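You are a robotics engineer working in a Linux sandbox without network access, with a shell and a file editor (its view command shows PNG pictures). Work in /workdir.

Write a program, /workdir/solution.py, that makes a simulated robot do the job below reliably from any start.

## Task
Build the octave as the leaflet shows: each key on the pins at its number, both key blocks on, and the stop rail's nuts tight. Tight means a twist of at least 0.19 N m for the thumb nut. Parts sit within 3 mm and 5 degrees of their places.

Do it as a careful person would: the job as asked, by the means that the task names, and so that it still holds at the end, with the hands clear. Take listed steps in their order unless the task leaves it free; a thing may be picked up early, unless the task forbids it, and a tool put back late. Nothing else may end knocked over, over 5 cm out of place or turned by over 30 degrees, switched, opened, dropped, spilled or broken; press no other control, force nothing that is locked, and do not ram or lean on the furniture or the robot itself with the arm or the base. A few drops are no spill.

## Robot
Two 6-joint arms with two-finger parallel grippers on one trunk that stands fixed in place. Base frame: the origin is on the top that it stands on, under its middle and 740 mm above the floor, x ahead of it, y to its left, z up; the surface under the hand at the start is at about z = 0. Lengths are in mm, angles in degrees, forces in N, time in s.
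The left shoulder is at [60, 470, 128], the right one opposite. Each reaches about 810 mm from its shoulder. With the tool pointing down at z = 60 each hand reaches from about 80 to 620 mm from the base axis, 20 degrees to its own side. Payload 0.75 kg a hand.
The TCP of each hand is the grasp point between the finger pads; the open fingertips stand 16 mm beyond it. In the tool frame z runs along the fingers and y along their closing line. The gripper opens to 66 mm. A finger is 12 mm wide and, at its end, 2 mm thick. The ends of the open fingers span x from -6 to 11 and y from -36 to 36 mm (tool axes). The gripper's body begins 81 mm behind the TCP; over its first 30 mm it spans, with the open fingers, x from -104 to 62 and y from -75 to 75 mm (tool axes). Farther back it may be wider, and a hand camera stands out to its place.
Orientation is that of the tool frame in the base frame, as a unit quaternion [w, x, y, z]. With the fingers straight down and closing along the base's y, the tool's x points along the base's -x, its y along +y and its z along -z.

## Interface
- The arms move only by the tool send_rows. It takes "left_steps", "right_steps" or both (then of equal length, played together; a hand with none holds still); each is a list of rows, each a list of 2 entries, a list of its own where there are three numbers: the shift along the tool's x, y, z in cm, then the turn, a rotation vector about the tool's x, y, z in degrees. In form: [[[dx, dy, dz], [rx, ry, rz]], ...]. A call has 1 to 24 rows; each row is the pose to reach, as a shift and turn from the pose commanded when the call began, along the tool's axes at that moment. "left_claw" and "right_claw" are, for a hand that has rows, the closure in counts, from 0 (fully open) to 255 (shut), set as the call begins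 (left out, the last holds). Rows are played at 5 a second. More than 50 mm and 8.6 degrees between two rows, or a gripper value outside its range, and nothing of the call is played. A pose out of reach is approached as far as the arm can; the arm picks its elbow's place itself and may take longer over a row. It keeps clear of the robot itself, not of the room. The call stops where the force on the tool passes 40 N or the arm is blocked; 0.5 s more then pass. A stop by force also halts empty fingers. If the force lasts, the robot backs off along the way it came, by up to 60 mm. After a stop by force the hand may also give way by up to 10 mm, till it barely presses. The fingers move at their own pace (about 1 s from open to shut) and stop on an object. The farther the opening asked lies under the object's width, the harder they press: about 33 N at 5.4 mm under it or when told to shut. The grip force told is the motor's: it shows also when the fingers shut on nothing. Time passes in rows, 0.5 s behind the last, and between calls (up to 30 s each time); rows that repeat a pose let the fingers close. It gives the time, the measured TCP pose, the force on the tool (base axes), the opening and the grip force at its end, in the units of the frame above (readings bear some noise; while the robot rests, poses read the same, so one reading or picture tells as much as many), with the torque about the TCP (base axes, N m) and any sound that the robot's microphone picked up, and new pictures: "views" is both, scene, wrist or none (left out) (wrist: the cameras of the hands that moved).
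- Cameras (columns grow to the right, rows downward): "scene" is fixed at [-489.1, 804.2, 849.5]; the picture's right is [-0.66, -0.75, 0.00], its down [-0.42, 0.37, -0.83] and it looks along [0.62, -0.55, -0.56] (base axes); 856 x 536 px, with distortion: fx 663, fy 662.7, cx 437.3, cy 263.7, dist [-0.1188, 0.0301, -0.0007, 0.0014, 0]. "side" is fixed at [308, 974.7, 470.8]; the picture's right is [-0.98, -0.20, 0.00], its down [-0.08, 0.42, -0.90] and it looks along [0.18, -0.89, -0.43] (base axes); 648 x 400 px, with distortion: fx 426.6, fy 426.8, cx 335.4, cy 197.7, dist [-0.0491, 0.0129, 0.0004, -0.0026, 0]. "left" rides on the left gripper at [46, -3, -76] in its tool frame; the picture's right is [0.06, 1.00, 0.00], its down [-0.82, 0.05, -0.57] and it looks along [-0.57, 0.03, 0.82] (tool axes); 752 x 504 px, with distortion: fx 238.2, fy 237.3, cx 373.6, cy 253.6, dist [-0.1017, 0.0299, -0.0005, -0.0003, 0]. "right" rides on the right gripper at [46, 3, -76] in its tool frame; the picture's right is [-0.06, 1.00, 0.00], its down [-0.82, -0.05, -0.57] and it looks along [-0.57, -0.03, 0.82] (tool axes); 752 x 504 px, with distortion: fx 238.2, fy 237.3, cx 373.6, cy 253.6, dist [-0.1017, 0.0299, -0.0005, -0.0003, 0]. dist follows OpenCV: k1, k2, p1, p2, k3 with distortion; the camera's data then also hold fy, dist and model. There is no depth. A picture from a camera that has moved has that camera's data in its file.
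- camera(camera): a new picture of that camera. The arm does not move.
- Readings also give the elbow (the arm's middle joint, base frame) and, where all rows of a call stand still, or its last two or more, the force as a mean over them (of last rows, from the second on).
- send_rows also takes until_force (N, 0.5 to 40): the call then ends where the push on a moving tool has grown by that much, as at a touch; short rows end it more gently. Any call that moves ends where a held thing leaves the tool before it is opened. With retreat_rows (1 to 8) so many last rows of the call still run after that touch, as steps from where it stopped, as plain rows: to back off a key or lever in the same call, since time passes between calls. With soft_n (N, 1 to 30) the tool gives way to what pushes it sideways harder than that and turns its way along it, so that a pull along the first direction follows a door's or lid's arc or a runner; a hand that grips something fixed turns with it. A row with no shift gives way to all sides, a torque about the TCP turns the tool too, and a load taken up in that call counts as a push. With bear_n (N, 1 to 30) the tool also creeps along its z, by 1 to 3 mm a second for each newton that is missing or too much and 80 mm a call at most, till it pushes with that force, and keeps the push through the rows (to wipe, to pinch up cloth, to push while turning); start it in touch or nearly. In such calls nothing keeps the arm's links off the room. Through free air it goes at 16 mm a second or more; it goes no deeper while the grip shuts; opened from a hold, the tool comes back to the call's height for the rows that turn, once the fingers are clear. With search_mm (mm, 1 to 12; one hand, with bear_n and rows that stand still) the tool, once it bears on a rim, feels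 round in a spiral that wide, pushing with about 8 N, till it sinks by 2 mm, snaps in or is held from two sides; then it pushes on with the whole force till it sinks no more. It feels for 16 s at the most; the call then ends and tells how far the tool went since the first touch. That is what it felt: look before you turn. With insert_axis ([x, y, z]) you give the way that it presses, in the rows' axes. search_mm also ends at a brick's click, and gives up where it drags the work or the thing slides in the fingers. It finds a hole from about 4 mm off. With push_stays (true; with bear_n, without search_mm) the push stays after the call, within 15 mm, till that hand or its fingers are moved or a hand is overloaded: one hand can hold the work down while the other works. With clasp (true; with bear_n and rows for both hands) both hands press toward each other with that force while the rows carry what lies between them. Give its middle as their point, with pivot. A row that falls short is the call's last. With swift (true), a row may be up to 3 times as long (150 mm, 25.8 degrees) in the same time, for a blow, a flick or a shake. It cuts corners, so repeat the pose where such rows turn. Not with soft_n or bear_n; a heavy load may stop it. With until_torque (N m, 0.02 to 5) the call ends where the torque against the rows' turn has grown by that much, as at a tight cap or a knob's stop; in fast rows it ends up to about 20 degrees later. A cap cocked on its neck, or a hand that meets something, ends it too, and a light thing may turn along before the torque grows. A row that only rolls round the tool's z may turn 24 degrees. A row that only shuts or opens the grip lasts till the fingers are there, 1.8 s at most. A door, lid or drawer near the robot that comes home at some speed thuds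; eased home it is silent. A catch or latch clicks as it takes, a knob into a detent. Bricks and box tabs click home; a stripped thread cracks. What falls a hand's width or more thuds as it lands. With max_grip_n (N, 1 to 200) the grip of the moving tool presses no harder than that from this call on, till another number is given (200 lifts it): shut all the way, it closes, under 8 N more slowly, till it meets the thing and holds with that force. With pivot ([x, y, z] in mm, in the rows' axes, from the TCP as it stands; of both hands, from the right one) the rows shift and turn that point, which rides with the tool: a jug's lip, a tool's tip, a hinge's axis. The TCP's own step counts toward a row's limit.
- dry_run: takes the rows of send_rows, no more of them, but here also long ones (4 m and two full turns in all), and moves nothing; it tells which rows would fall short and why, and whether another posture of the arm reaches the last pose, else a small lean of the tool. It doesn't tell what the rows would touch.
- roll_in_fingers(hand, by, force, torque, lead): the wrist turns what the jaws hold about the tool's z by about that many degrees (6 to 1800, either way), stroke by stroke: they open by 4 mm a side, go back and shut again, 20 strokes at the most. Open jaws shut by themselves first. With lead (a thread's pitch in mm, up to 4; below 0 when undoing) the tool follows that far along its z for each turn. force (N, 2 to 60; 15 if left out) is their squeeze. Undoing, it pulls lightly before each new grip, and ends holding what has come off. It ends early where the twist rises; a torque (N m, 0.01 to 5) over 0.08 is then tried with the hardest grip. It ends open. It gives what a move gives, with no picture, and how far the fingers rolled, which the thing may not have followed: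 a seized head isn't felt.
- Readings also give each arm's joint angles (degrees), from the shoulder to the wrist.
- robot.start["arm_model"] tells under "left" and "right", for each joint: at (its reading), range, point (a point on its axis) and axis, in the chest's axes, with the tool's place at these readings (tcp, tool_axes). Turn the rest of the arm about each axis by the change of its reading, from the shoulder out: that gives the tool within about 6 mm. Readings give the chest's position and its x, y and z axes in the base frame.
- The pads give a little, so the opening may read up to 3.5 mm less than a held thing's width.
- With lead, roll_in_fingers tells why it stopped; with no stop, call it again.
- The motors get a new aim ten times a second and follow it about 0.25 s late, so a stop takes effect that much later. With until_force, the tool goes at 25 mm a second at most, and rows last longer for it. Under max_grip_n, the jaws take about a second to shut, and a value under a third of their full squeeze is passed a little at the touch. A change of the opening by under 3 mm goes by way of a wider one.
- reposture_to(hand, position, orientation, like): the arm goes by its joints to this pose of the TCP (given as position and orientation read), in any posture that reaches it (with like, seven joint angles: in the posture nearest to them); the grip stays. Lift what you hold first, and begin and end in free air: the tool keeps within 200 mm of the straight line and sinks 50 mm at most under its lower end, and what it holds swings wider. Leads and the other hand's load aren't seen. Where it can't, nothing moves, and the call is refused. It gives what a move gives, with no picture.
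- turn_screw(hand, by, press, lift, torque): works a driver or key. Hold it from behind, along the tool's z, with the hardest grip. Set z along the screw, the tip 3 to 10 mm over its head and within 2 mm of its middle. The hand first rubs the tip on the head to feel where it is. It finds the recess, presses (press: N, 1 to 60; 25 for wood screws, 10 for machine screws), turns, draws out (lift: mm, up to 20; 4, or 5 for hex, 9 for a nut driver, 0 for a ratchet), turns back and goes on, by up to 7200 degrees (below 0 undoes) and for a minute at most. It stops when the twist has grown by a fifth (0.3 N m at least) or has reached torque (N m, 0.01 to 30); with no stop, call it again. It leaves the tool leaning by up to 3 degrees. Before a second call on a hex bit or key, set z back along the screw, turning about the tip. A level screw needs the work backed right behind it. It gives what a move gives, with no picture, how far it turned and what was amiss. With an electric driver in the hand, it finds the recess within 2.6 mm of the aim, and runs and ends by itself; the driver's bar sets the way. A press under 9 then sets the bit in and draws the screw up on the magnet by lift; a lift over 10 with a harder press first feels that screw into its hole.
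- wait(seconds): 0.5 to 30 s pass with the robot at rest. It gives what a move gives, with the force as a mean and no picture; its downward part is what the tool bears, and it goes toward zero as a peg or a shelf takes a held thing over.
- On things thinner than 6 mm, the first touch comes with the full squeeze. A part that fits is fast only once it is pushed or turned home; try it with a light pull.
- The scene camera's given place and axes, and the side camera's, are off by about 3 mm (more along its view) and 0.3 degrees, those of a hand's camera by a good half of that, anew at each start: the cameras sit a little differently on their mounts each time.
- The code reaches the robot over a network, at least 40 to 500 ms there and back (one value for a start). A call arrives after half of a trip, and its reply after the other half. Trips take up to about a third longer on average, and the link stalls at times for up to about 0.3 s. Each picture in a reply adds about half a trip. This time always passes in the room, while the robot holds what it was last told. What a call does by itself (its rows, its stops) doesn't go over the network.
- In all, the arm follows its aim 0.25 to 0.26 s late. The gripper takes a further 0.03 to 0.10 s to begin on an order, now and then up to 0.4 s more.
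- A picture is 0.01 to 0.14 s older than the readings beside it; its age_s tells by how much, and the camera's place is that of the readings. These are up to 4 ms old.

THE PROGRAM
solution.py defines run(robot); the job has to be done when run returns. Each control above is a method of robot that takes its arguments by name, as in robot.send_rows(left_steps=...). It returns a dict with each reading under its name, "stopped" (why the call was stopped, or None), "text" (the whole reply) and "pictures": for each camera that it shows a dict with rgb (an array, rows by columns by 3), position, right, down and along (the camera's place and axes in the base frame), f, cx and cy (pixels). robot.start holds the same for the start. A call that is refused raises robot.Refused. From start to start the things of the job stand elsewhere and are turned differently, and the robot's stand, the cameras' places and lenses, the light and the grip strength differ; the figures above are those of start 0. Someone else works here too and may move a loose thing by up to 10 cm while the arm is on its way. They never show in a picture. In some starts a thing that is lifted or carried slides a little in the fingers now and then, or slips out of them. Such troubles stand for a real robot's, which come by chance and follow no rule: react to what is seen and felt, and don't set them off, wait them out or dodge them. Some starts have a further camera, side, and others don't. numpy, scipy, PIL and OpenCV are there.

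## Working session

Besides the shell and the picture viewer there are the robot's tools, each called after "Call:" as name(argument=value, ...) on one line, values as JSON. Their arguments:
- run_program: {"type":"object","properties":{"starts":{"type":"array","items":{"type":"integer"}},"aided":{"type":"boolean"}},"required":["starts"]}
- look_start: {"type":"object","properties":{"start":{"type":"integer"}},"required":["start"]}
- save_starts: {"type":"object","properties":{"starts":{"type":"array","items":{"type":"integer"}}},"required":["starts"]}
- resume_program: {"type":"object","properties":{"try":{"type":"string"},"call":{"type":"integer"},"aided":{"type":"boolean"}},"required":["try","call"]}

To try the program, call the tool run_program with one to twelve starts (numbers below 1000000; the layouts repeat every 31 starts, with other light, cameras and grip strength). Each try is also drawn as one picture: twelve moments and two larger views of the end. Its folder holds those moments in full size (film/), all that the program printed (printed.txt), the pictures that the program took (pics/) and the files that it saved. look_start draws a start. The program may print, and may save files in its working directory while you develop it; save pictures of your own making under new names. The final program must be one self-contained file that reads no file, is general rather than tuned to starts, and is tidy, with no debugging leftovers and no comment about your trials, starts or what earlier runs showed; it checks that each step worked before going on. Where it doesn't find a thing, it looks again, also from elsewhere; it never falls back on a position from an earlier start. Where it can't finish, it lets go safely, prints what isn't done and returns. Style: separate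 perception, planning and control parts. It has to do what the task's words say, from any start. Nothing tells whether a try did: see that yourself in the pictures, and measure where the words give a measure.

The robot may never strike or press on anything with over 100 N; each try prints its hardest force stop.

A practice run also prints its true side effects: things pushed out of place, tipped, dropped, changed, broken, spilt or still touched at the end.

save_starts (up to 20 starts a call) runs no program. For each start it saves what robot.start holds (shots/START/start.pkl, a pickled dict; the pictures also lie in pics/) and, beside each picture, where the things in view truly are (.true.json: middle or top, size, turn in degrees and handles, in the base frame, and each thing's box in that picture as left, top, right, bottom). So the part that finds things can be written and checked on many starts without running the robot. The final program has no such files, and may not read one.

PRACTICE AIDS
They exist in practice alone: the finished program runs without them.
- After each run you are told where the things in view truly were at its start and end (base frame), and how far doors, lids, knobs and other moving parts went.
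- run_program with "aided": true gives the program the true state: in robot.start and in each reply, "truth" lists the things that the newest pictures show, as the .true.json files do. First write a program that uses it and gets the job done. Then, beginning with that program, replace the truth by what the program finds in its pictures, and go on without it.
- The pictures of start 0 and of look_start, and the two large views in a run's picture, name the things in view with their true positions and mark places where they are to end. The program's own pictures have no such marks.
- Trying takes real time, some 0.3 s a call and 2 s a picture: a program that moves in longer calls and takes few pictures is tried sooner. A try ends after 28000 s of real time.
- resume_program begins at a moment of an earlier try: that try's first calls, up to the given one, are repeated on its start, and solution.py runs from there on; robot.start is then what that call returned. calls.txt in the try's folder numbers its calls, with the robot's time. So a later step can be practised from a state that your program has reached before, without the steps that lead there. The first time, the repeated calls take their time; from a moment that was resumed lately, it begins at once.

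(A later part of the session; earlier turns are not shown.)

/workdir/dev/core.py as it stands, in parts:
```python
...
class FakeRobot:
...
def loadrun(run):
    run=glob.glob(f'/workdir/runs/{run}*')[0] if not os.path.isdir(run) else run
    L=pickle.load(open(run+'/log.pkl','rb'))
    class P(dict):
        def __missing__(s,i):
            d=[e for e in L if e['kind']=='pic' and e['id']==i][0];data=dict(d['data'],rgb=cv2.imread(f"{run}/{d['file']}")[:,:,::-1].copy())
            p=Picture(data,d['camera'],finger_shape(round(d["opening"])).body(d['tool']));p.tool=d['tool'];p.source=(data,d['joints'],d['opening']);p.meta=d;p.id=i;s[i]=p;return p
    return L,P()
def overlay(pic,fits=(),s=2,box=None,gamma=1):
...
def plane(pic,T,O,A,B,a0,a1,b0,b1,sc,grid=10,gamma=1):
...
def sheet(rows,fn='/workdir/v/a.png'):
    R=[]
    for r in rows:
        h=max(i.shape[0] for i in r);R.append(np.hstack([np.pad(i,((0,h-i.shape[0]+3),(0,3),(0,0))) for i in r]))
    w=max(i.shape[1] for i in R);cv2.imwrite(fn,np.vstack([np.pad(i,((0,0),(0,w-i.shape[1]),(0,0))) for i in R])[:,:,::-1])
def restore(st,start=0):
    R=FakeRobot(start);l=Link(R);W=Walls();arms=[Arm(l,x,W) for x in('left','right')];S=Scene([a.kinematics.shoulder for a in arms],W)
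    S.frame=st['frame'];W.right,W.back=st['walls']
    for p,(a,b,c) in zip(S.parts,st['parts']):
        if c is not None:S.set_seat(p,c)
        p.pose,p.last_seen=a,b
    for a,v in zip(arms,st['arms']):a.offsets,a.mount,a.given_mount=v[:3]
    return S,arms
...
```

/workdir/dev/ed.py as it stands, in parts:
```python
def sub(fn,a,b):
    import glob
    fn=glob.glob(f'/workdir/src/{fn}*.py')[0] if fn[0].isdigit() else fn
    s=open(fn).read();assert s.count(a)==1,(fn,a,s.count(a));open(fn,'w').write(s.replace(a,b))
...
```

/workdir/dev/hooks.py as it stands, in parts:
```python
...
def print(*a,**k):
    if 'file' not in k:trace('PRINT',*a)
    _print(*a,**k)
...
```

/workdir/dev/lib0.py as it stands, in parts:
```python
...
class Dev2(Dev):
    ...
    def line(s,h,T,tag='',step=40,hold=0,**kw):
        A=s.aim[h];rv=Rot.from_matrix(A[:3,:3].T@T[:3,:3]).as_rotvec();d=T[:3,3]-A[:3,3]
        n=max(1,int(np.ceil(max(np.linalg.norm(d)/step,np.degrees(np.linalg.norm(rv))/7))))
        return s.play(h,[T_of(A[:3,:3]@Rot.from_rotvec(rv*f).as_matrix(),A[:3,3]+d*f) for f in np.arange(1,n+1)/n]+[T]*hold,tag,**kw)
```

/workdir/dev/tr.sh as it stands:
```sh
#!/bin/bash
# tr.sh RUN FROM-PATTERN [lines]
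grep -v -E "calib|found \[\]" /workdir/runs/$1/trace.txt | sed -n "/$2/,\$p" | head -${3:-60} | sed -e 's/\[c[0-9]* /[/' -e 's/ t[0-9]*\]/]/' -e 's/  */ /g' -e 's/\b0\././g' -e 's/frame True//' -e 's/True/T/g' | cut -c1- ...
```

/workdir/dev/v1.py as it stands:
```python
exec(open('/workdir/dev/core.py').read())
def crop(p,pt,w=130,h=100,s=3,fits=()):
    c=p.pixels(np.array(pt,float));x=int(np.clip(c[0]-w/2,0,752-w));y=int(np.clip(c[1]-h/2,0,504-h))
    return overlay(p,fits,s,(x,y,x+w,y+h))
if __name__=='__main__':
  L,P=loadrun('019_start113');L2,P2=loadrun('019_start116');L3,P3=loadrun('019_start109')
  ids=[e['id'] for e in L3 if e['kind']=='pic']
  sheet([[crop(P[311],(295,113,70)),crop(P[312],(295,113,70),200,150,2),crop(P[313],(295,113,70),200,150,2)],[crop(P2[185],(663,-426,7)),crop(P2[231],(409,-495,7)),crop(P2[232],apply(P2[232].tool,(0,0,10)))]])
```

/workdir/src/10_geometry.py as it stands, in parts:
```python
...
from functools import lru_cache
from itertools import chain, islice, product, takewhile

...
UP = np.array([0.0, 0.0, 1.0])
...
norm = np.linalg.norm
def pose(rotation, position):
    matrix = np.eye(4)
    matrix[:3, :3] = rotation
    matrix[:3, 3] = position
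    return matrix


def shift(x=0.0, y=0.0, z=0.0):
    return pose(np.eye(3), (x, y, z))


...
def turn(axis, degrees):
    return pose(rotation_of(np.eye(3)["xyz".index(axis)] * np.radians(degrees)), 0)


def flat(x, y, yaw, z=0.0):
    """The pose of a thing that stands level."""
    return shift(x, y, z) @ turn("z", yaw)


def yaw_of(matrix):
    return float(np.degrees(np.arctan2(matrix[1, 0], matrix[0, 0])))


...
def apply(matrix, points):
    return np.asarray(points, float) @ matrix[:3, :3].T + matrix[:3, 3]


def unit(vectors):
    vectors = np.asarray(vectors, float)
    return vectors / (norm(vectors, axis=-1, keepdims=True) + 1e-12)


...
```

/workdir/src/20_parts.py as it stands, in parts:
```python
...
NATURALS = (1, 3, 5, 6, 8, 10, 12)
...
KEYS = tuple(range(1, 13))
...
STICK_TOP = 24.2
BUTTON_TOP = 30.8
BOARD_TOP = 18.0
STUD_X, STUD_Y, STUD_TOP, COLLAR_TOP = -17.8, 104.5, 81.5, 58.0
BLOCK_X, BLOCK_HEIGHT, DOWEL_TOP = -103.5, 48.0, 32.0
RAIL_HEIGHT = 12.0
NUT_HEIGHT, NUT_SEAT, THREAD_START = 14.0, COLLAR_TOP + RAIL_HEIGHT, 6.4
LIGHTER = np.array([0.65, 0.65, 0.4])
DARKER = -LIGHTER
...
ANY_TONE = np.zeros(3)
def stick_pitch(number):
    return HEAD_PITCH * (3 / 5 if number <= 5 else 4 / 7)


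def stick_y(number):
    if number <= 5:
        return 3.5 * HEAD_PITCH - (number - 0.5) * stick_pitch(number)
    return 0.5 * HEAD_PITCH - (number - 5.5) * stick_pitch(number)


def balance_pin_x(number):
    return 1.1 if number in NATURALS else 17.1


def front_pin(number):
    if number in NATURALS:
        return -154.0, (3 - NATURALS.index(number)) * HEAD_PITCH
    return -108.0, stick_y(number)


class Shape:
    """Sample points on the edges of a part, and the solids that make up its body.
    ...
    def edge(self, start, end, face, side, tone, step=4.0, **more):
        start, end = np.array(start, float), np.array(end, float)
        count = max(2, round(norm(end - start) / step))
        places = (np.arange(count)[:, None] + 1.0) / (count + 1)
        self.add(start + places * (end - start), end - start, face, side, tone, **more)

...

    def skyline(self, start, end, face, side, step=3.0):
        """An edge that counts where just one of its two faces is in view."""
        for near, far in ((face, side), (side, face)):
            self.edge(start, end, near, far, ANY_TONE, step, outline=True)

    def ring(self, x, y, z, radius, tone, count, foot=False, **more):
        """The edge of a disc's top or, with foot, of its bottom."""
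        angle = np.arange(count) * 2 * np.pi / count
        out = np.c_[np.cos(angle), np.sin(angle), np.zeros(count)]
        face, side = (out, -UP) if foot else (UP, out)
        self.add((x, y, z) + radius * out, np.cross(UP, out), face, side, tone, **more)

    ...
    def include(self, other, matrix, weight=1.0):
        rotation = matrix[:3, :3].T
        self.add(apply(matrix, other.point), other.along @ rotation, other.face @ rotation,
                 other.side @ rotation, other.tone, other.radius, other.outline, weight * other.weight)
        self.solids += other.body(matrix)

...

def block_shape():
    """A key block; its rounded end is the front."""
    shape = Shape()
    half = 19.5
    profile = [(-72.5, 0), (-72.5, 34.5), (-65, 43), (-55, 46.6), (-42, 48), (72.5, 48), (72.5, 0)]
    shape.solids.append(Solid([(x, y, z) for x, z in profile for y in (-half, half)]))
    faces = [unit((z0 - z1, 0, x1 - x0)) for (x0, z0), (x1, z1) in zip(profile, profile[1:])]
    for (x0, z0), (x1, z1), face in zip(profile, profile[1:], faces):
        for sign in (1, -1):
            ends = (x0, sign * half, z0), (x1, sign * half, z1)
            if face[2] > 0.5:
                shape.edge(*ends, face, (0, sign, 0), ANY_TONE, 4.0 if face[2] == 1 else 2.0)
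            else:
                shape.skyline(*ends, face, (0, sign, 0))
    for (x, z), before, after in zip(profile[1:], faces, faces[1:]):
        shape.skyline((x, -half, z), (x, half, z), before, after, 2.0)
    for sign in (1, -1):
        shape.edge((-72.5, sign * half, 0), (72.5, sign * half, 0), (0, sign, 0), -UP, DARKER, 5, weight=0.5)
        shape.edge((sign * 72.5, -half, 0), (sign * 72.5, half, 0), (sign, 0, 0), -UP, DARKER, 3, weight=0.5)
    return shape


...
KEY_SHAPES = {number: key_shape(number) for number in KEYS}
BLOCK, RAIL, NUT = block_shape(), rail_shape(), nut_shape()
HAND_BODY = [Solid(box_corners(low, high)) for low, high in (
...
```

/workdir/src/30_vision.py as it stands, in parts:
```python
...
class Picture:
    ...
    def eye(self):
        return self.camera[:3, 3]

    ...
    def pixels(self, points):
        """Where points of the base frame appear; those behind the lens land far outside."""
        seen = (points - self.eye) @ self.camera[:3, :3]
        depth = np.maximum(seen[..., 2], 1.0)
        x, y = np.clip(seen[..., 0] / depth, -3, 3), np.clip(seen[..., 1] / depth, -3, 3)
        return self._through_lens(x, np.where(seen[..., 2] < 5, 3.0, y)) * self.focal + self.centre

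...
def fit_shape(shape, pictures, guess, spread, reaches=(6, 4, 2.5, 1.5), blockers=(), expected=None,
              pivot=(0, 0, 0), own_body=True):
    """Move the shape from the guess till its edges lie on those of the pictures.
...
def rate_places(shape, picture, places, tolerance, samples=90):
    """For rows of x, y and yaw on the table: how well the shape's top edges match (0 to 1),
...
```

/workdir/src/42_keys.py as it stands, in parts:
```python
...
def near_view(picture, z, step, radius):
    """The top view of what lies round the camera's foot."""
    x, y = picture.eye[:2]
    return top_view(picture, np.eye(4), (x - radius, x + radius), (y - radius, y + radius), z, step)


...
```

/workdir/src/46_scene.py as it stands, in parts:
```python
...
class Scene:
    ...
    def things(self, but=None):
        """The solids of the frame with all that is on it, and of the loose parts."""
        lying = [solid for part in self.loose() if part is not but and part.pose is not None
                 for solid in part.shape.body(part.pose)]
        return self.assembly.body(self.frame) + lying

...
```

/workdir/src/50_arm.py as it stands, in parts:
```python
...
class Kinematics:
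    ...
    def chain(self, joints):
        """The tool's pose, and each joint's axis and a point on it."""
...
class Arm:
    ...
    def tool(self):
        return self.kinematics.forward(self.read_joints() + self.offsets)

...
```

View /workdir/v/a.png

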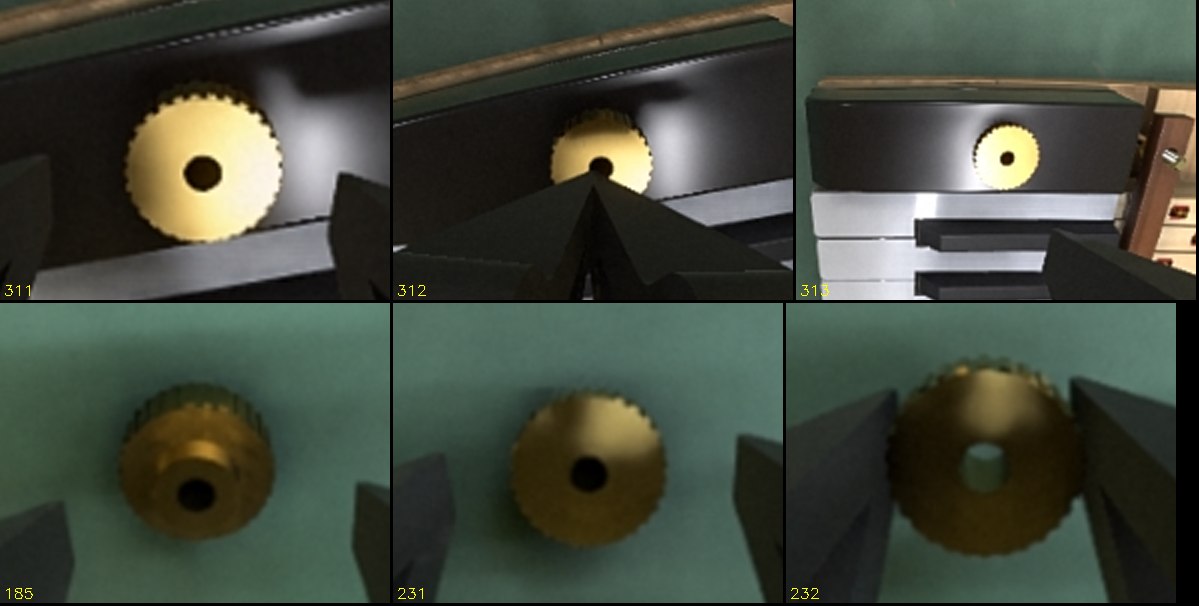

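```bash
cd /workdir; for d in runs/019_*; do echo $d $(tail -1 $d/trace.txt | cut -c1-60) $(stat -c %y $d/im000_left.png | cut -c12-19) $(stat -c %y $d/trace.txt | cut -c12-19); done; dev/tr.sh 019_start111 "===== stop rail" 40 | grep -v "  *load" | tail -22; grep -B5 -A3 "not in sight" runs/019_start120/trace.txt | cut -c1-170
```

```text
runs/019_start109 [c657 p225 t1479] end, real 3097 18:49:27 19:40:50
runs/019_start110 [c622 p205 t1365] end, real 2959 18:49:58 19:39:09
runs/019_start111 [c810 p288 t1750] end, real 3441 18:49:53 19:47:06
runs/019_start112 [c929 p338 t2264] end, real 4202 18:48:46 19:58:40
runs/019_start113 [c966 p376 t2093] end, real 3671 18:49:56 19:50:57
runs/019_start114 [c679 p208 t1498] end, real 3333 18:49:20 19:44:45
runs/019_start116 [c739 p303 t1805] end, real 2955 18:50:01 19:39:04
runs/019_start117 [c598 p196 t1340] end, real 3080 18:48:46 19:39:56
runs/019_start118 [c1060 p398 t2540] end, real 4761 18:48:46 20:07:59
runs/019_start119 [c679 p228 t1486] end, real 3291 18:48:45 19:43:27
runs/019_start120 [c652 p213 t1362] end, real 3072 18:49:25 19:40:28
runs/019_start121 [c716 p247 t1636] end, real 3507 18:49:28 19:47:39
[p241] lowered 15.5 T wobbled
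[p242] rel [ .34 -.9 6.29 -.19 -.28 -.3 ]  673/.80 moved [.13 .22 .15] F [1.8, -.4, -1.6]
[p242] lowered 6.0 T 
[p243] SEAT stop rail 1 162/.75 [-1.13 -.36 5.75 .13 -.22 -.48]  1652/.82 moved [-.33 -.74 -.31]
[p244] SEAT stop rail 2 230/.74 [-.61 -2.32 2.2 .06 -.57 -.63]  2143/.88 moved [2.04 .03 .17]
[p245] SEAT stop rail 3 392/.73 [-.27 -2.06 3.25 -.79 -.4 -.51]  1989/.87 moved [-.76 .72 .09]
[p245] PRINT stop rail: it does not sit right
[p245] plan ('left', 7.0, 'x-68 z4.4 cam180 zdir[ .47 . -.88]', None)
[p246] track False 162/.68 [381.5, 20.7, 63.4, -90.5]
[p246] PRINT stop rail: it is not where it was seen
[p246] plan ('left', 7.0, 'x-68 z4.4 cam180 zdir[ .47 . -.88]', None)
[p247] track False 162/.69 [381.2, 25.1, 63.3, -90.6]
[p247] PRINT stop rail: it is not where it was seen
[p247] plan ('left', 7.0, 'x-68 z4.4 cam180 zdir[ .47 . -.88]', None)
[p248] track False 162/.67 [381.6, 29.1, 64.3, -90.5]
[p248] PRINT stop rail: it is not where it was seen
[p248] PRINT GAVE UP stop rail could not be put on
[p248] ===== right thumb nut [501.9, -524.7, .8, -.0]
[p248] plan ('right', 2.2, 'x-2 z5.0 cam180 zdir[-.34 . -.94]', [270.0, -150.0, .0, -135.0])
[p249] track T 60/1.00 [501.9, -525.2, 2.0, 90.0]
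[p251] plan ('right', .0, 'x-2 z2.5 cam180 zdir[ . . -1.]', None)
[p252] track T 69/.96 [270.7, -147.8, .8, 45.0]
[c383 p152 t746] track True 162/0.98 [589.2, 496.9, -2.0, -15.8]
[c387 p153 t752]   load True 162/0.98 slid [ 2.36  0.37 -1.5  -0.27 -0.41  0.27] 12.9
[c390 p154 t761]   load True 150/0.94 slid [ 0.77 -0.35 -5.12 -0.08  3.44 -0.23] 12.9
[c390 p154 t761]   rel [ 1.06  0.52 29.07  0.36  3.67 -0.02] frame True 1177/0.66 moved [-1.82 -1.   -0.38] F [2.9, -2.2, -1.1]
[c392 p155 t765]   load True 146/0.83 slid [-1.35 -0.14 -6.21  0.03  4.86 -0.03] 12.9
[c392 p155 t765] PRINT stop rail: the frame is not in sight
[c394 p156 t772]   load True 146/0.83 slid [ 0.33  0.17 -0.48  0.06  0.14  0.04] 12.9
[c397 p157 t782]   load True 146/0.83 slid [-0.15 -0.08 -0.08 -0.03  0.05 -0.08] 12.9
[c400 p157 t788] plan ('left', 2.8, 'x-68 z4.4 cam180 zdir[ 0.47  0.   -0.88]', None)
```

```bash
cd /workdir; cat > dev/v2.py <<'E'
exec(open('/workdir/dev/v1.py').read().split("if __name__")[0])
rows=[];row=[]
for run,pt in (('111',(374,286,9)),('112',(374,-199,9)),('113',(437,-354,6)),('118',(394,308,11))):
    L,P=loadrun('019_start'+run)
    drop={'111':34,'112':134,'113':138,'118':22}[run]
    pics=[e for e in L if e['kind']=='pic' and drop<e['id']<drop+16]
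    best=min(pics,key=lambda e:norm(P[e['id']].pixels(np.array(pt,float))-(376,252)))
    row.append(overlay(P[best['id']],(),1,(60,20,690,480)))
sheet([row[:2],row[2:]])
E
python3 dev/v2.py
```

```text
(no output)
```

View /workdir/v/a.png

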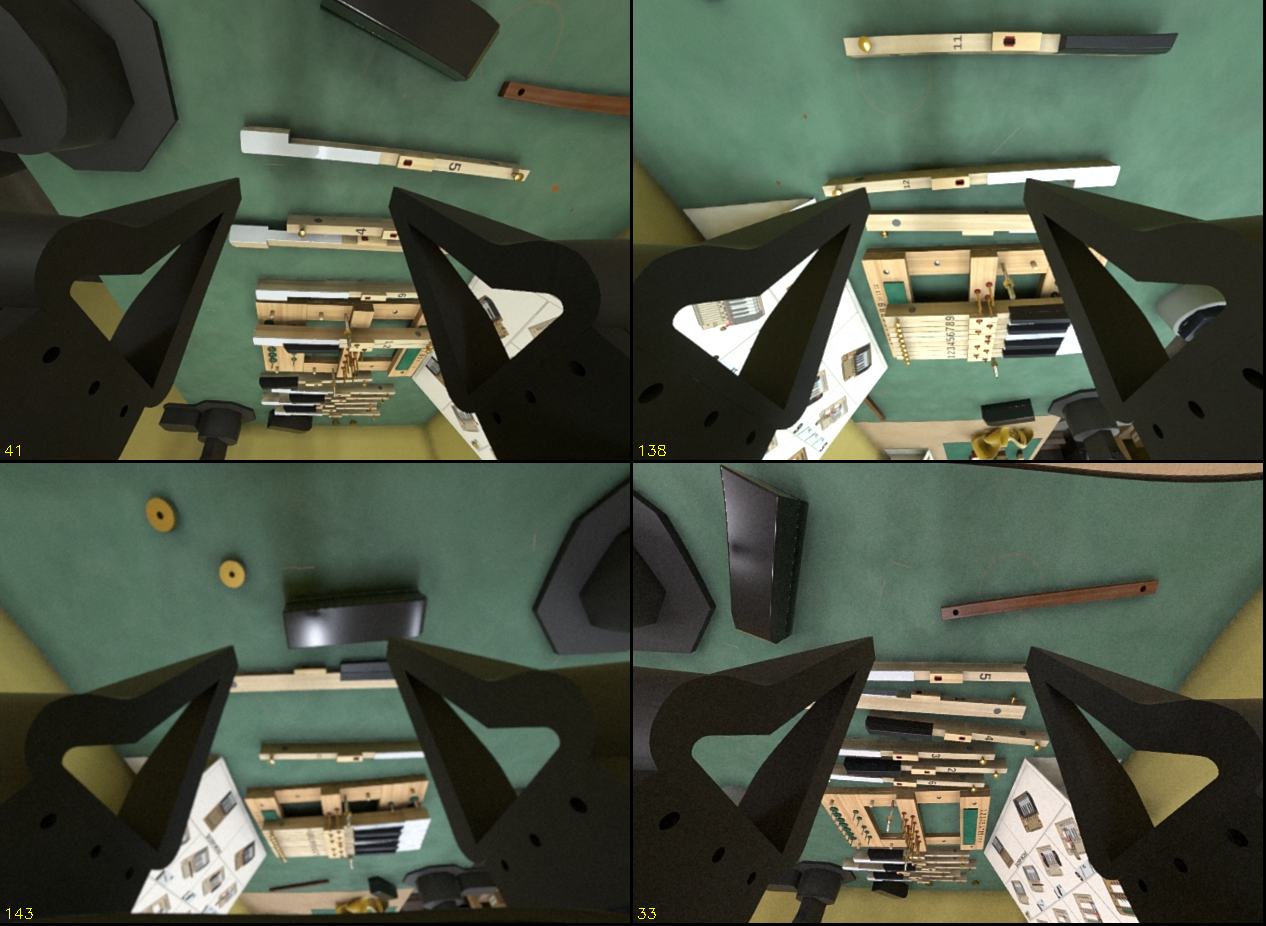

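```bash
cd /workdir
cat dev/x3.py; cat dev/ed.py; python3 - <<'E'
exec(open('/workdir/dev/core.py').read())
L,P=loadrun('018_start33')
e=[e for e in L if e['kind']=='drop'][0];print(e)
t=P[e['pic']+1].meta['truth'];print(len(t),t[1])
print(P[5].meta['state']['arms'][0][0]);R=FakeRobot(0);print(R.start['arm_model']['left']['range'])
E
```

```text
# ---- experiment: how dropped parts land ----
import os as _os,re as _re
_START=int(_re.search(r'start(\d+)',_os.getcwd())[1])
def _run3(self):
    rng=np.random.default_rng(_START);S=self.scene
    self.calibrate()
    for arm in self.arms[::-1]:
        self.search(arm, viewpoints(arm)[:8], [part for part in S.parts if part.side == arm.side])
    chosen=[S.parts[i] for i in(14,12,*sorted(rng.choice(6,2,replace=False)),*sorted(6+rng.choice(6,2,replace=False)),13,15,16)]
    for part in chosen:
        if part.pose is None:continue
        try:
            plan=plan_move(S,self.arms,part)
            if plan is None or plan.slide:continue
            arm=plan.arm;part.pose=plan.source;self.use(arm);self.grasp(arm,part,plan.grip);self.take_up()
            target=shift(z=20)@plan.spot if plan.seat is None else S.frame@shift(z=max(part.entry+12,STUD_TOP+6-plan.seat[2,3]))@plan.seat
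            route=arm.route(plan_way(S,arm,arm.within_reach(self.load.tool_for(target)),self.load),160.)
            cut=min(len(route)-2,int(rng.integers(5,12)) if part.number else 6)
            T=[arm.kinematics.forward(j) for j in route]
            arm.move(*T[2:cut:3],T[cut],settle=False)
            where=arm.tool()@self.load.in_hand
            arm.move(*T[cut+1:cut+4],opening=66,contact=True);self.load=None
            note('drop',part=S.parts.index(part),where=where,pic=_N[0]);trace('DROP',part.name,_xy(where))
            arm.look()
            for p in self.looks_from(arm,[hand_pose(*where[:2,3],200,yaw_of(where)+y)@shift(20) for y in(90,-90)]):
                near=sorted(self.link.truth or [],key=lambda t:norm(np.array(t['centre'][:2])-where[:2,3]))[:3]
                trace('   ',[(t['name'][-9:],t['centre'],t.get('tilt'),t['yaw']) for t in near])
        except Trouble as t:
            print(t)
            if self.active:
                try:self.recover(part)
                except Trouble:pass
        _dump()
Builder.run=_run3
def sub(fn,a,b):
    import glob
    fn=glob.glob(f'/workdir/src/{fn}*.py')[0] if fn[0].isdigit() else fn
    s=open(fn).read();assert s.count(a)==1,(fn,a,s.count(a));open(fn,'w').write(s.replace(a,b))
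def between(fn,a,b,new):
    import glob
    fn=glob.glob(f'/workdir/src/{fn}*.py')[0] if fn[0].isdigit() else fn
    s=open(fn).read();assert s.count(a)==1,(fn,a,s.count(a));i=s.index(a);j=s.index(b,i+1) if b else len(s);open(fn,'w').write(s[:i]+new+s[j:])
{'kind': 'drop', 'part': 14, 'where': array([[  0.95,  -0.32,   0.  , 442.33],
       [  0.32,   0.95,   0.  , 441.02],
       [ -0.01,  -0.  ,   1.  , 102.43],
       [  0.  ,   0.  ,   0.  ,   1.  ]]), 'pic': 23}
16 {'name': 'loose natural key', 'centre': [374.0, 169.0, 19.0], 'size': [23.0, 330.0, 37.0], 'yaw': -89.0, 'tilt': 0, 'foot_top_z': [0.0, 37.0]}
[ 0.   -0.02 -0.16  0.1   0.1  -0.25]
[[-175.0, 175.0], [-104.0, 70.0], [0.0, 0.0], [2.0, 178.0], [-175.0, 175.0], [-105.0, 126.0], [-175.0, 175.0]]
```

```bash
cd /workdir; cp -r src dev/src_019; python3 - <<'E'
exec(open('dev/ed.py').read())
sub('10','from itertools import chain, islice, product, takewhile','from itertools import chain, combinations, islice, product, takewhile')
sub('20','''    def skyline(self, start, end, face, side, step=3.0):
        """An edge that counts where just one of its two faces is in view."""
        for near, far in ((face, side), (side, face)):
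            self.edge(start, end, near, far, ANY_TONE, step, outline=True)
''','''    def skyline(self, start, end, face, side, step=3.0, tone=ANY_TONE):
        """An edge that counts where just one of its two faces is in view."""
        for near, far in ((face, side), (side, face)):
            self.edge(start, end, near, far, tone, step, outline=True)

    def profile(self, line, y0, y1, tone):
        """The skyline edges of a body whose side view follows this line of x and z clockwise."""
        faces = [unit((z0 - z1, 0, x1 - x0)) for (x0, z0), (x1, z1) in zip(line, line[1:])]
        for (x0, z0), (x1, z1), face in zip(line, line[1:], faces):
            step = 5.0 if abs(x1 - x0) > 45 else 2.5
            for y, sign in ((y0, -1), (y1, 1)):
                self.skyline((x0, y, z0), (x1, y, z1), face, (0, sign, 0), step, tone)
        for (x, z), before, after in zip(line[1:], faces, faces[1:]):
            if np.cross(before, after)[1] > 0:
                self.skyline((x, y0, z), (x, y1, z), before, after, 2.5, tone)
''')
sub('20','''def block_shape():
    """A key block; its rounded end is the front."""
    shape = Shape()
    half = 19.5
    profile = [(-72.5, 0), (-72.5, 34.5), (-65, 43), (-55, 46.6), (-42, 48), (72.5, 48), (72.5, 0)]
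''','''def key_outline(number):
    """A key as seen from any side: its skyline, and the lead weight in its flanks."""
    shape, lead = Shape(), Shape()
    half = (stick_pitch(number) - 1.0) / 2
    shape.solids = KEY_SHAPES[number].solids
    stick = [(-8.9, STICK_TOP), (-8.9, BUTTON_TOP), (31, BUTTON_TOP), (31, STICK_TOP), (154.2, STICK_TOP), (154.2, 0)]
    if number in NATURALS:
        middle = front_pin(number)[1] - stick_y(number)
        shape.profile([(-127, 26.6), (-29, 26.6), (-29, STICK_TOP), *stick, (-127, 0)], -half, half, LIGHTER)
        shape.profile([(-127, 0), (-176, 0), (-176, 26.6), (-127, 26.6)], middle - 11.4, middle + 11.4, LIGHTER)
    else:
        shape.profile([(-27.5, STICK_TOP), *stick, (-124.8, 0), (-124.8, 12)], -half, half, LIGHTER)
        shape.profile([(-124.8, STICK_TOP), (-118, 37), (-27.5, 37), (-27.5, 26)], -4.3, 4.3, DARKER)
        for sign in (1, -1):
            flank = (0, sign, 0)
            shape.edge((-124.8, sign * half, 12.1), (-27.5, sign * half, 12.1), flank, UP, LIGHTER, 5)
            shape.edge((-27.5, sign * half, 12.1), (-27.5, sign * half, STICK_TOP), flank, (-1, 0, 0), LIGHTER, 2)
    lead.ring(0, 0, 0, 5.5, DARKER, 14)
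    for sign in (1, -1):
        shape.include(lead, shift(LEAD_X, sign * half, LEAD_Z) @ turn("x", -90 * sign))
    return shape


def block_shape():
    """A key block; its rounded end is the front."""
    shape = Shape()
    half, profile = 19.5, BLOCK_PROFILE
''')
sub('20','''BOARD_TOP = 18.0
''','''BOARD_TOP = 18.0
LEAD_X, LEAD_Z = 117.0, 12.0
BLOCK_PROFILE = [(-72.5, 0), (-72.5, 34.5), (-65, 43), (-55, 46.6), (-42, 48), (72.5, 48), (72.5, 0)]
''')
sub('20','''BLOCK, RAIL, NUT = block_shape()''','''KEY_OUTLINES = {number: key_outline(number) for number in KEYS}
BLOCK, RAIL, NUT = block_shape()''')
E
cat > src/45_fallen.py <<'E'
# ----------------------------------------------------------------------------
# Perception: parts that have fallen, and may lie on their side or on top of other things
# ----------------------------------------------------------------------------


def round_spots(picture, radii):
    """Spots that are darker than a ring of one of these radii round them, as points 13 mm over the table."""
    colours, valid, points = near_view(picture, 13.0, 1.0, 1.2 * picture.eye[2])
    red = np.log(cv2.GaussianBlur(colours[..., 0], (0, 0), 1.2).clip(0) + 15)
    rings = [[np.roll(red, np.round(radius * np.array([np.cos(a), np.sin(a)])).astype(int), (0, 1))
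              for a in np.arange(8) * np.pi / 4] for radius in radii]
    depth = cv2.GaussianBlur(np.max(np.min(rings, 1), 0) - red, (0, 0), 1.0)
    peaks = valid & (depth > 0.12) & (depth >= cv2.dilate(depth, np.ones((9, 9))))
    return points[peaks][np.argsort(-depth[peaks])[:40]]


def spots_in_space(pictures, finder, height, ignore):
    """Where the spots that two of the pictures show lie in space; then those of one picture, at the given height."""
    heights = np.r_[height, np.arange(4.0, 104.0, 1.5)]
    rays = []
    for picture in pictures:
        sights = finder(picture) - picture.eye
        rays.append(picture.eye + sights * ((heights[:, None] - picture.eye[2]) / sights[:, 2])[..., None])
    found = []
    for first, second in combinations(rays, 2):
        misses = norm(first[:, :, None] - second[:, None], axis=3)
        found += [(first[misses[:, i, j].argmin(), i] + second[misses[:, i, j].argmin(), j]) / 2
                  for i, j in np.argwhere(misses.min(0) < 1.8)]
    chosen = []
    for spot in chain(found, *(ray[0] for ray in rays)):
        if all(norm(spot - other) > 5 for other in chosen) and not ignore(spot):
            chosen.append(spot)
    return chosen


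def lowest_point(shape, placement):
    return min(apply(placement, solid.corners)[:, 2].min() for solid in shape.solids)


def key_guesses(pictures, number, spot, anchor, rolls, yaws):
    """Poses that put this point of a key on the spot, each with how well the pictures' edges bear it out."""
    guesses = []
    for roll, pitch in product(rolls, range(-15, 16, 3)):
        tilted = shift(z=spot[2]) @ turn("y", pitch) @ turn("x", roll) @ shift(*np.negative(anchor))
        if lowest_point(KEY_OUTLINES[number], tilted) > -9:
            shape = Shape()
            shape.include(KEY_OUTLINES[number], tilted)
            places = np.c_[np.broadcast_to(spot[:2], (len(yaws), 2)), yaws]
            rating, coverage = np.transpose([rate_places(shape, picture, places, 2, 70) for picture in pictures], (1, 0, 2))
            merit = ((rating * coverage).sum(0) + 0.1) / (coverage.sum(0) + 0.4)
            guesses.append((merit.max(), flat(*places[merit.argmax()]) @ tilted))
    return guesses


def find_fallen_key(pictures, numbers, yaws, ignore):
    """The best fit of one of these keys, lying anyhow at about one of the yaws, and its number."""
    models = {number in NATURALS: number for number in numbers}.values()
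    guesses = []
    for spot in spots_in_space(pictures, lambda picture: round_spots(picture, (8, 10.5)), 13.0, ignore):
        for number, sign in product(models, (1, -1)):
            found = key_guesses(pictures, number, spot, (LEAD_X, 6.3 * sign, LEAD_Z), [90 * sign], yaws)
            guesses += [(merit, number, guess) for merit, guess in found]
    for spot in spots_in_space(pictures, mortise_spots, BUTTON_TOP, ignore):
        for number in models:
            found = key_guesses(pictures, number, spot, (balance_pin_x(number), 0, BUTTON_TOP), [0], yaws)
            guesses += [(merit, number, guess) for merit, guess in found]
    fits = []
    for _, model, guess in sorted(guesses, key=lambda entry: -entry[0])[:8]:
        fits += [(fit_shape(KEY_OUTLINES[number], pictures, guess, (8, 8, 8, 20, 4, 4)), number)
                 for number in numbers if (number in NATURALS) == (model in NATURALS)]
    return max(fits, key=lambda pair: pair[0].share * min(pair[0].seen, 120), default=(None, None))


E
cat > dev/f1.py <<'E'
exec(open('/workdir/dev/core.py').read())
import time,sys
def rollof(T):return np.degrees(np.arctan2(T[2,1],T[2,2]))
def cases():
  for run in sorted(glob.glob('/workdir/runs/018_*')):
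    L,P=loadrun(run);st=int(run.split('start')[1]);drops=[e for e in L if e['kind']=='drop']
    for e in drops:
        pics=[P[e['pic']]]
        for k in(1,2):
            try:
                p=P[e['pic']+k]
                if p.meta['opening']>60 and norm(p.eye[:2]-e['where'][:2,3])<150 and p.tool[2,3]>180:pics.append(p)
            except IndexError:pass
        yield st,e,pics
if __name__=='__main__':
  ims=[];n=0
  for st,e,pics in cases():
    if e['part']>11:continue
    n+=1
    if n%2!=int(sys.argv[1]):continue
    S,arms=restore(pics[-1].meta['state']);part=S.parts[e['part']];t=time.time()
    known=S.things()
    ign=lambda s:norm(s[:2]-e['where'][:2,3])>260 or any(o.depth(s)>-1.5 for o in known)
    fit,num=find_fallen_key(pics,[part.number],yaw_of(e['where'])+np.arange(-45,46,1.),ign)
    c=apply(fit.pose,(-11 if num in NATURALS else 14.7,0,18)) if fit else None
    tr=min([t for t in pics[-1].meta['truth'] if 'key' in t['name'][-4:]],key=lambda t:norm(np.array(t['centre'])-c)) if fit else None
    print(n,st,part.name,len(pics),fit and (fit.seen,round(fit.share,2),c.round(0),round(rollof(fit.pose)),round(yaw_of(fit.pose)),tr['centre'],tr['tilt']),round(time.time()-t,1),flush=True)
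    p=pics[-1];cx,cy=p.pixels(c if fit else e['where'][:3,3]);y=int(np.clip(cy-70,0,364));im=overlay(p,[fit] if fit else [],1,(146,y,606,y+140));cv2.putText(im,str(n),(3,15),0,.6,(255,255,255),2);ims.append(im)
  sheet([ims[i:i+3] for i in range(0,len(ims),3)],f'/workdir/v/f{sys.argv[1]}.png')
E
(python3 dev/f1.py 0 > v/o0.txt 2>&1 & python3 dev/f1.py 1 > v/o1.txt 2>&1; wait); cat v/o0.txt v/o1.txt | sort -n | sed 's/np.float64//;s/array//'
```

```text
1 33 key 3 3 (403, (0.64), ([394., 263.,  11.]), 91, 167, [397.0, 270.0, 9.0], 90) 4.6
2 33 key 5 3 (566, (0.55), ([386., 317.,  13.]), 88, -1, [387.0, 326.0, 19.0], 58) 6.4
3 33 key 9 3 (454, (0.81), ([411., -30.,  66.]), -109, -3, [419.0, -22.0, 66.0], 107) 10.2
4 33 key 11 3 (520, (0.74), ([ 405., -191.,   18.]), -1, -2, [415.0, -185.0, 19.0], 0) 5.7
5 34 key 1 3 (512, (0.76), ([376., 305.,  20.]), -1, 0, [377.0, 296.0, 19.0], 0) 3.3
6 34 key 6 3 (400, (0.82), ([348.,   7.,  77.]), -76, 4, [347.0, 2.0, 82.0], 74) 5.5
7 34 key 7 3 (385, (0.67), ([ 425., -386.,   17.]), 0, 5, [417.0, -388.0, 19.0], 0) 4.4
8 34 key 11 3 (536, (0.74), ([ 324., -316.,   16.]), -1, -2, [316.0, -318.0, 19.0], 0) 4.3
9 35 key 1 3 (292, (0.87), ([408., 136.,  19.]), -2, -1, [406.0, 133.0, 19.0], 0) 4.8
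10 35 key 3 3 (452, (0.78), ([380.,  29.,  81.]), -74, 12, [378.0, 32.0, 80.0], 73) 9.3
11 35 key 9 3 (516, (0.67), ([ 413., -182.,   20.]), 0, 3, [412.0, -179.0, 19.0], 0) 8.8
12 35 key 12 3 (556, (0.71), ([ 391., -230.,   19.]), 0, 1, [390.0, -222.0, 19.0], 0) 7.0
13 36 key 2 3 (237, (0.54), ([414., 260.,  19.]), 1, -1, [414.0, 260.0, 19.0], 0) 8.2
14 36 key 6 3 (200, (0.45), ([223., 192.,  38.]), 82, 17, [330.0, 220.0, 19.0], 0) 7.6
15 36 key 9 3 (551, (0.57), ([ 314., -278.,   19.]), 0, -1, [314.0, -278.0, 19.0], 0) 4.9
16 38 key 2 3 (552, (0.66), ([418.,  51.,  48.]), 0, 2, [421.0, 49.0, 49.0], 1) 8.5
17 38 key 3 3 (390, (0.74), ([433., 143.,  18.]), 1, 0, [437.0, 135.0, 19.0], 0) 7.7
18 38 key 8 3 (385, (0.88), ([ 387., -452.,   10.]), 91, 0, [388.0, -454.0, 9.0], 90) 3.2
19 38 key 9 3 (487, (0.81), ([414., -80.,  54.]), 0, 0, [417.0, -82.0, 54.0], 2) 10.5
20 39 key 4 3 (269, (0.72), ([427., 174.,  19.]), 0, 0, [426.0, 173.0, 19.0], 0) 3.0
21 39 key 5 3 (506, (0.83), ([383., 255.,  56.]), 1, 0, [382.0, 259.0, 56.0], 0) 4.3
22 39 key 9 3 (428, (0.84), ([405., -51.,  73.]), -74, 3, [402.0, -50.0, 73.0], 75) 8.6
23 39 key 11 3 (293, (0.74), ([ 400., -291.,   19.]), -2, 1, [398.0, -292.0, 19.0], 0) 6.1
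24 42 key 1 3 (422, (0.75), ([397., 225.,  23.]), 2, 0, [405.0, 222.0, 19.0], 0) 5.5
25 42 key 5 3 (274, (0.75), ([357., 281.,  19.]), 2, 2, [366.0, 274.0, 19.0], 0) 5.8
26 42 key 9 3 (348, (0.74), ([ 450., -292.,   18.]), -1, 2, [448.0, -295.0, 19.0], 0) 11.0
27 42 key 12 3 (526, (0.78), ([ 380., -241.,   18.]), 0, 7, [380.0, -238.0, 19.0], 0) 7.7
28 44 key 1 3 (292, (0.86), ([384., 347.,  18.]), 2, 0, [387.0, 351.0, 19.0], 0) 3.6
29 44 key 4 3 (546, (0.64), ([396.,  39.,  48.]), 0, 11, [398.0, 38.0, 48.0], 1) 7.0
30 44 key 8 3 (464, (0.82), ([ 359., -378.,   16.]), 74, 3, [361.0, -381.0, 14.0], 70) 4.0
31 44 key 10 3 (550, (0.63), ([ 382., -279.,   20.]), 0, 1, [384.0, -279.0, 19.0], 0) 6.4
```

View /workdir/v/f1.png

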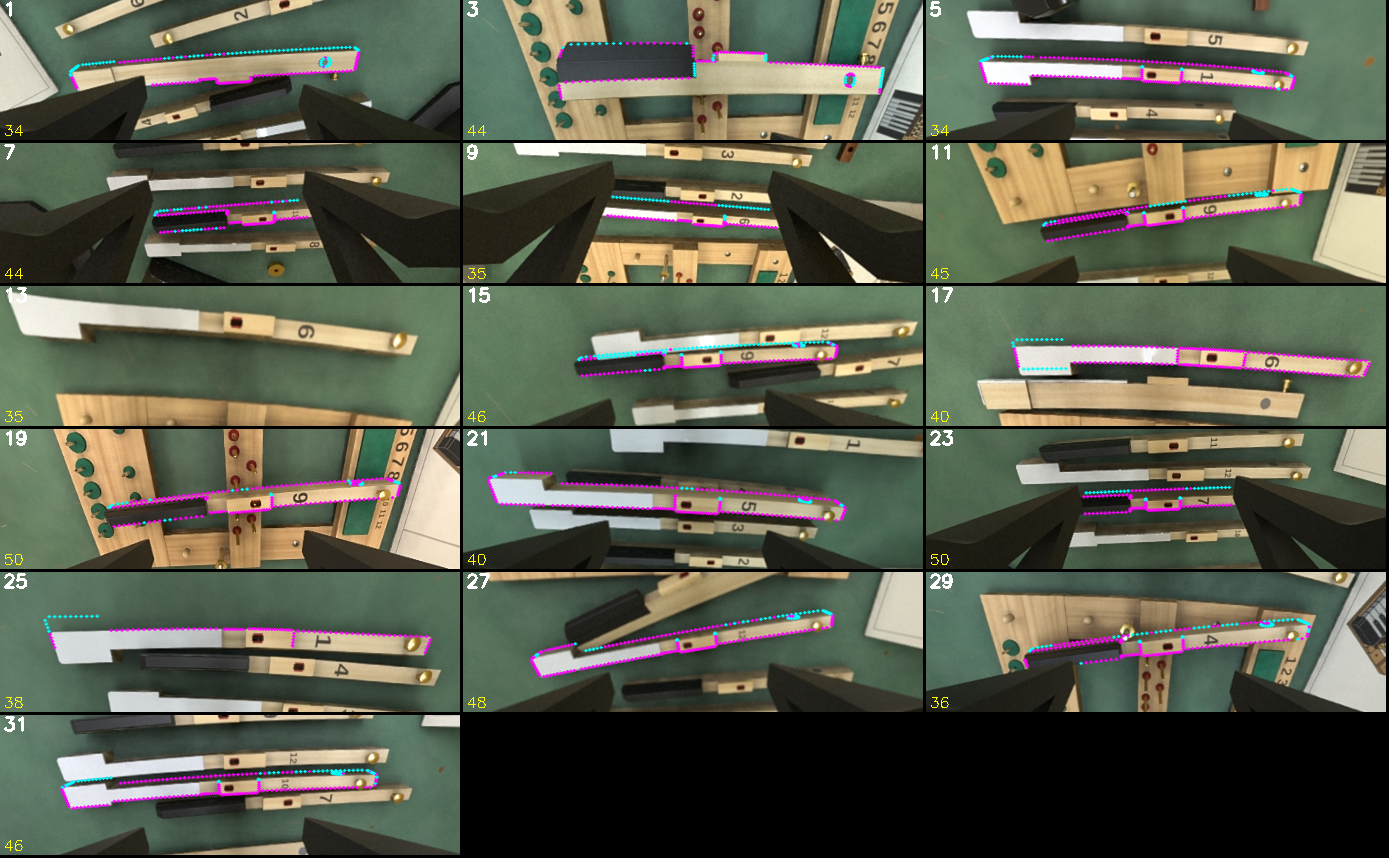

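View /workdir/v/f0.png

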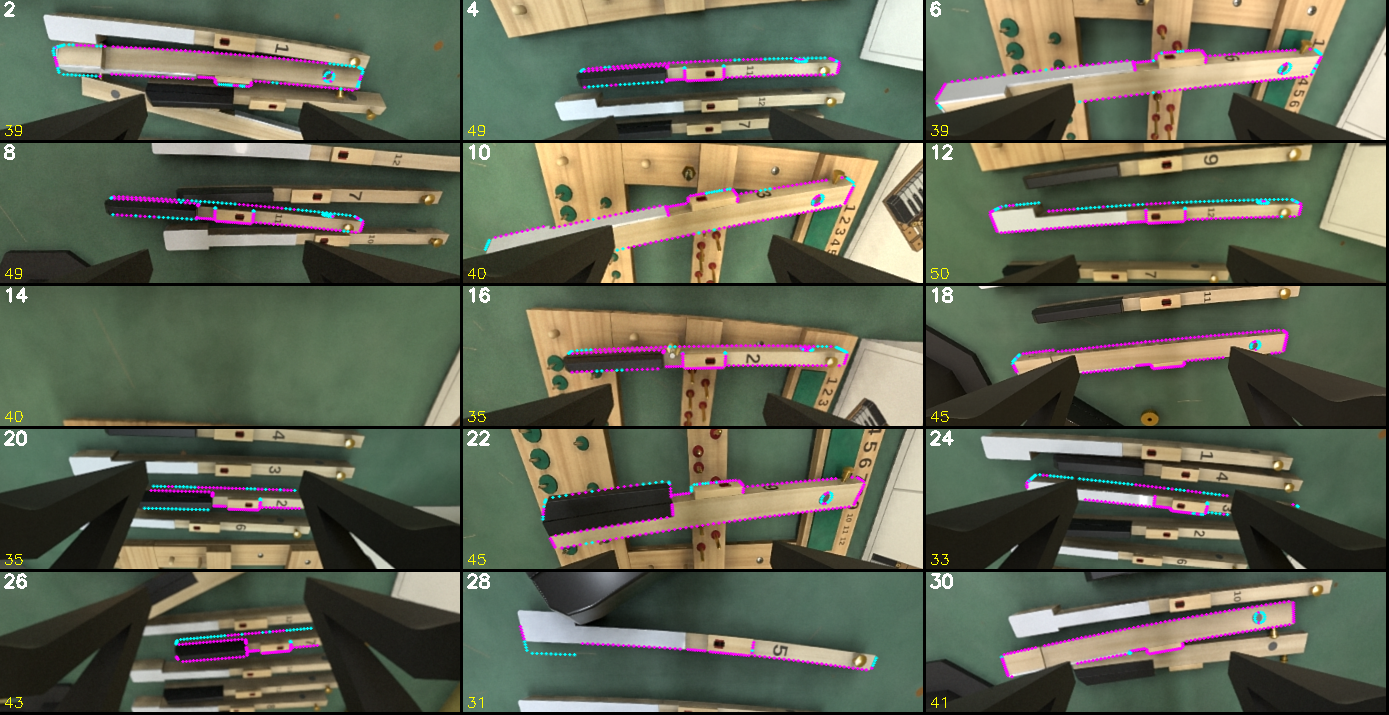

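```bash
cd /workdir; cat > dev/f2.py <<'E'
exec(open('/workdir/dev/f1.py').read().split("if __name__")[0])
rows=[];n=0
for st,e,pics in cases():
    if e['part']>11:continue
    n+=1
    if n not in(18,3,22,6):continue
    S,arms=restore(pics[-1].meta['state']);part=S.parts[e['part']];known=S.things()
    ign=lambda s:norm(s[:2]-e['where'][:2,3])>260 or any(o.depth(s)>-1.5 for o in known)
    fit,num=find_fallen_key(pics,[part.number],yaw_of(e['where'])+np.arange(-45,46,1.),ign)
    sg=np.sign(fit.pose[2,1]);h=(stick_pitch(num)-1)/2
    rows.append([plane(p,fit.pose,(0,sg*h,0),(1,0,0),(0,0,1),90,165,-8,42,6) for p in pics])
sheet(rows)
E
python3 dev/f2.py
```

```text
(no output)
```

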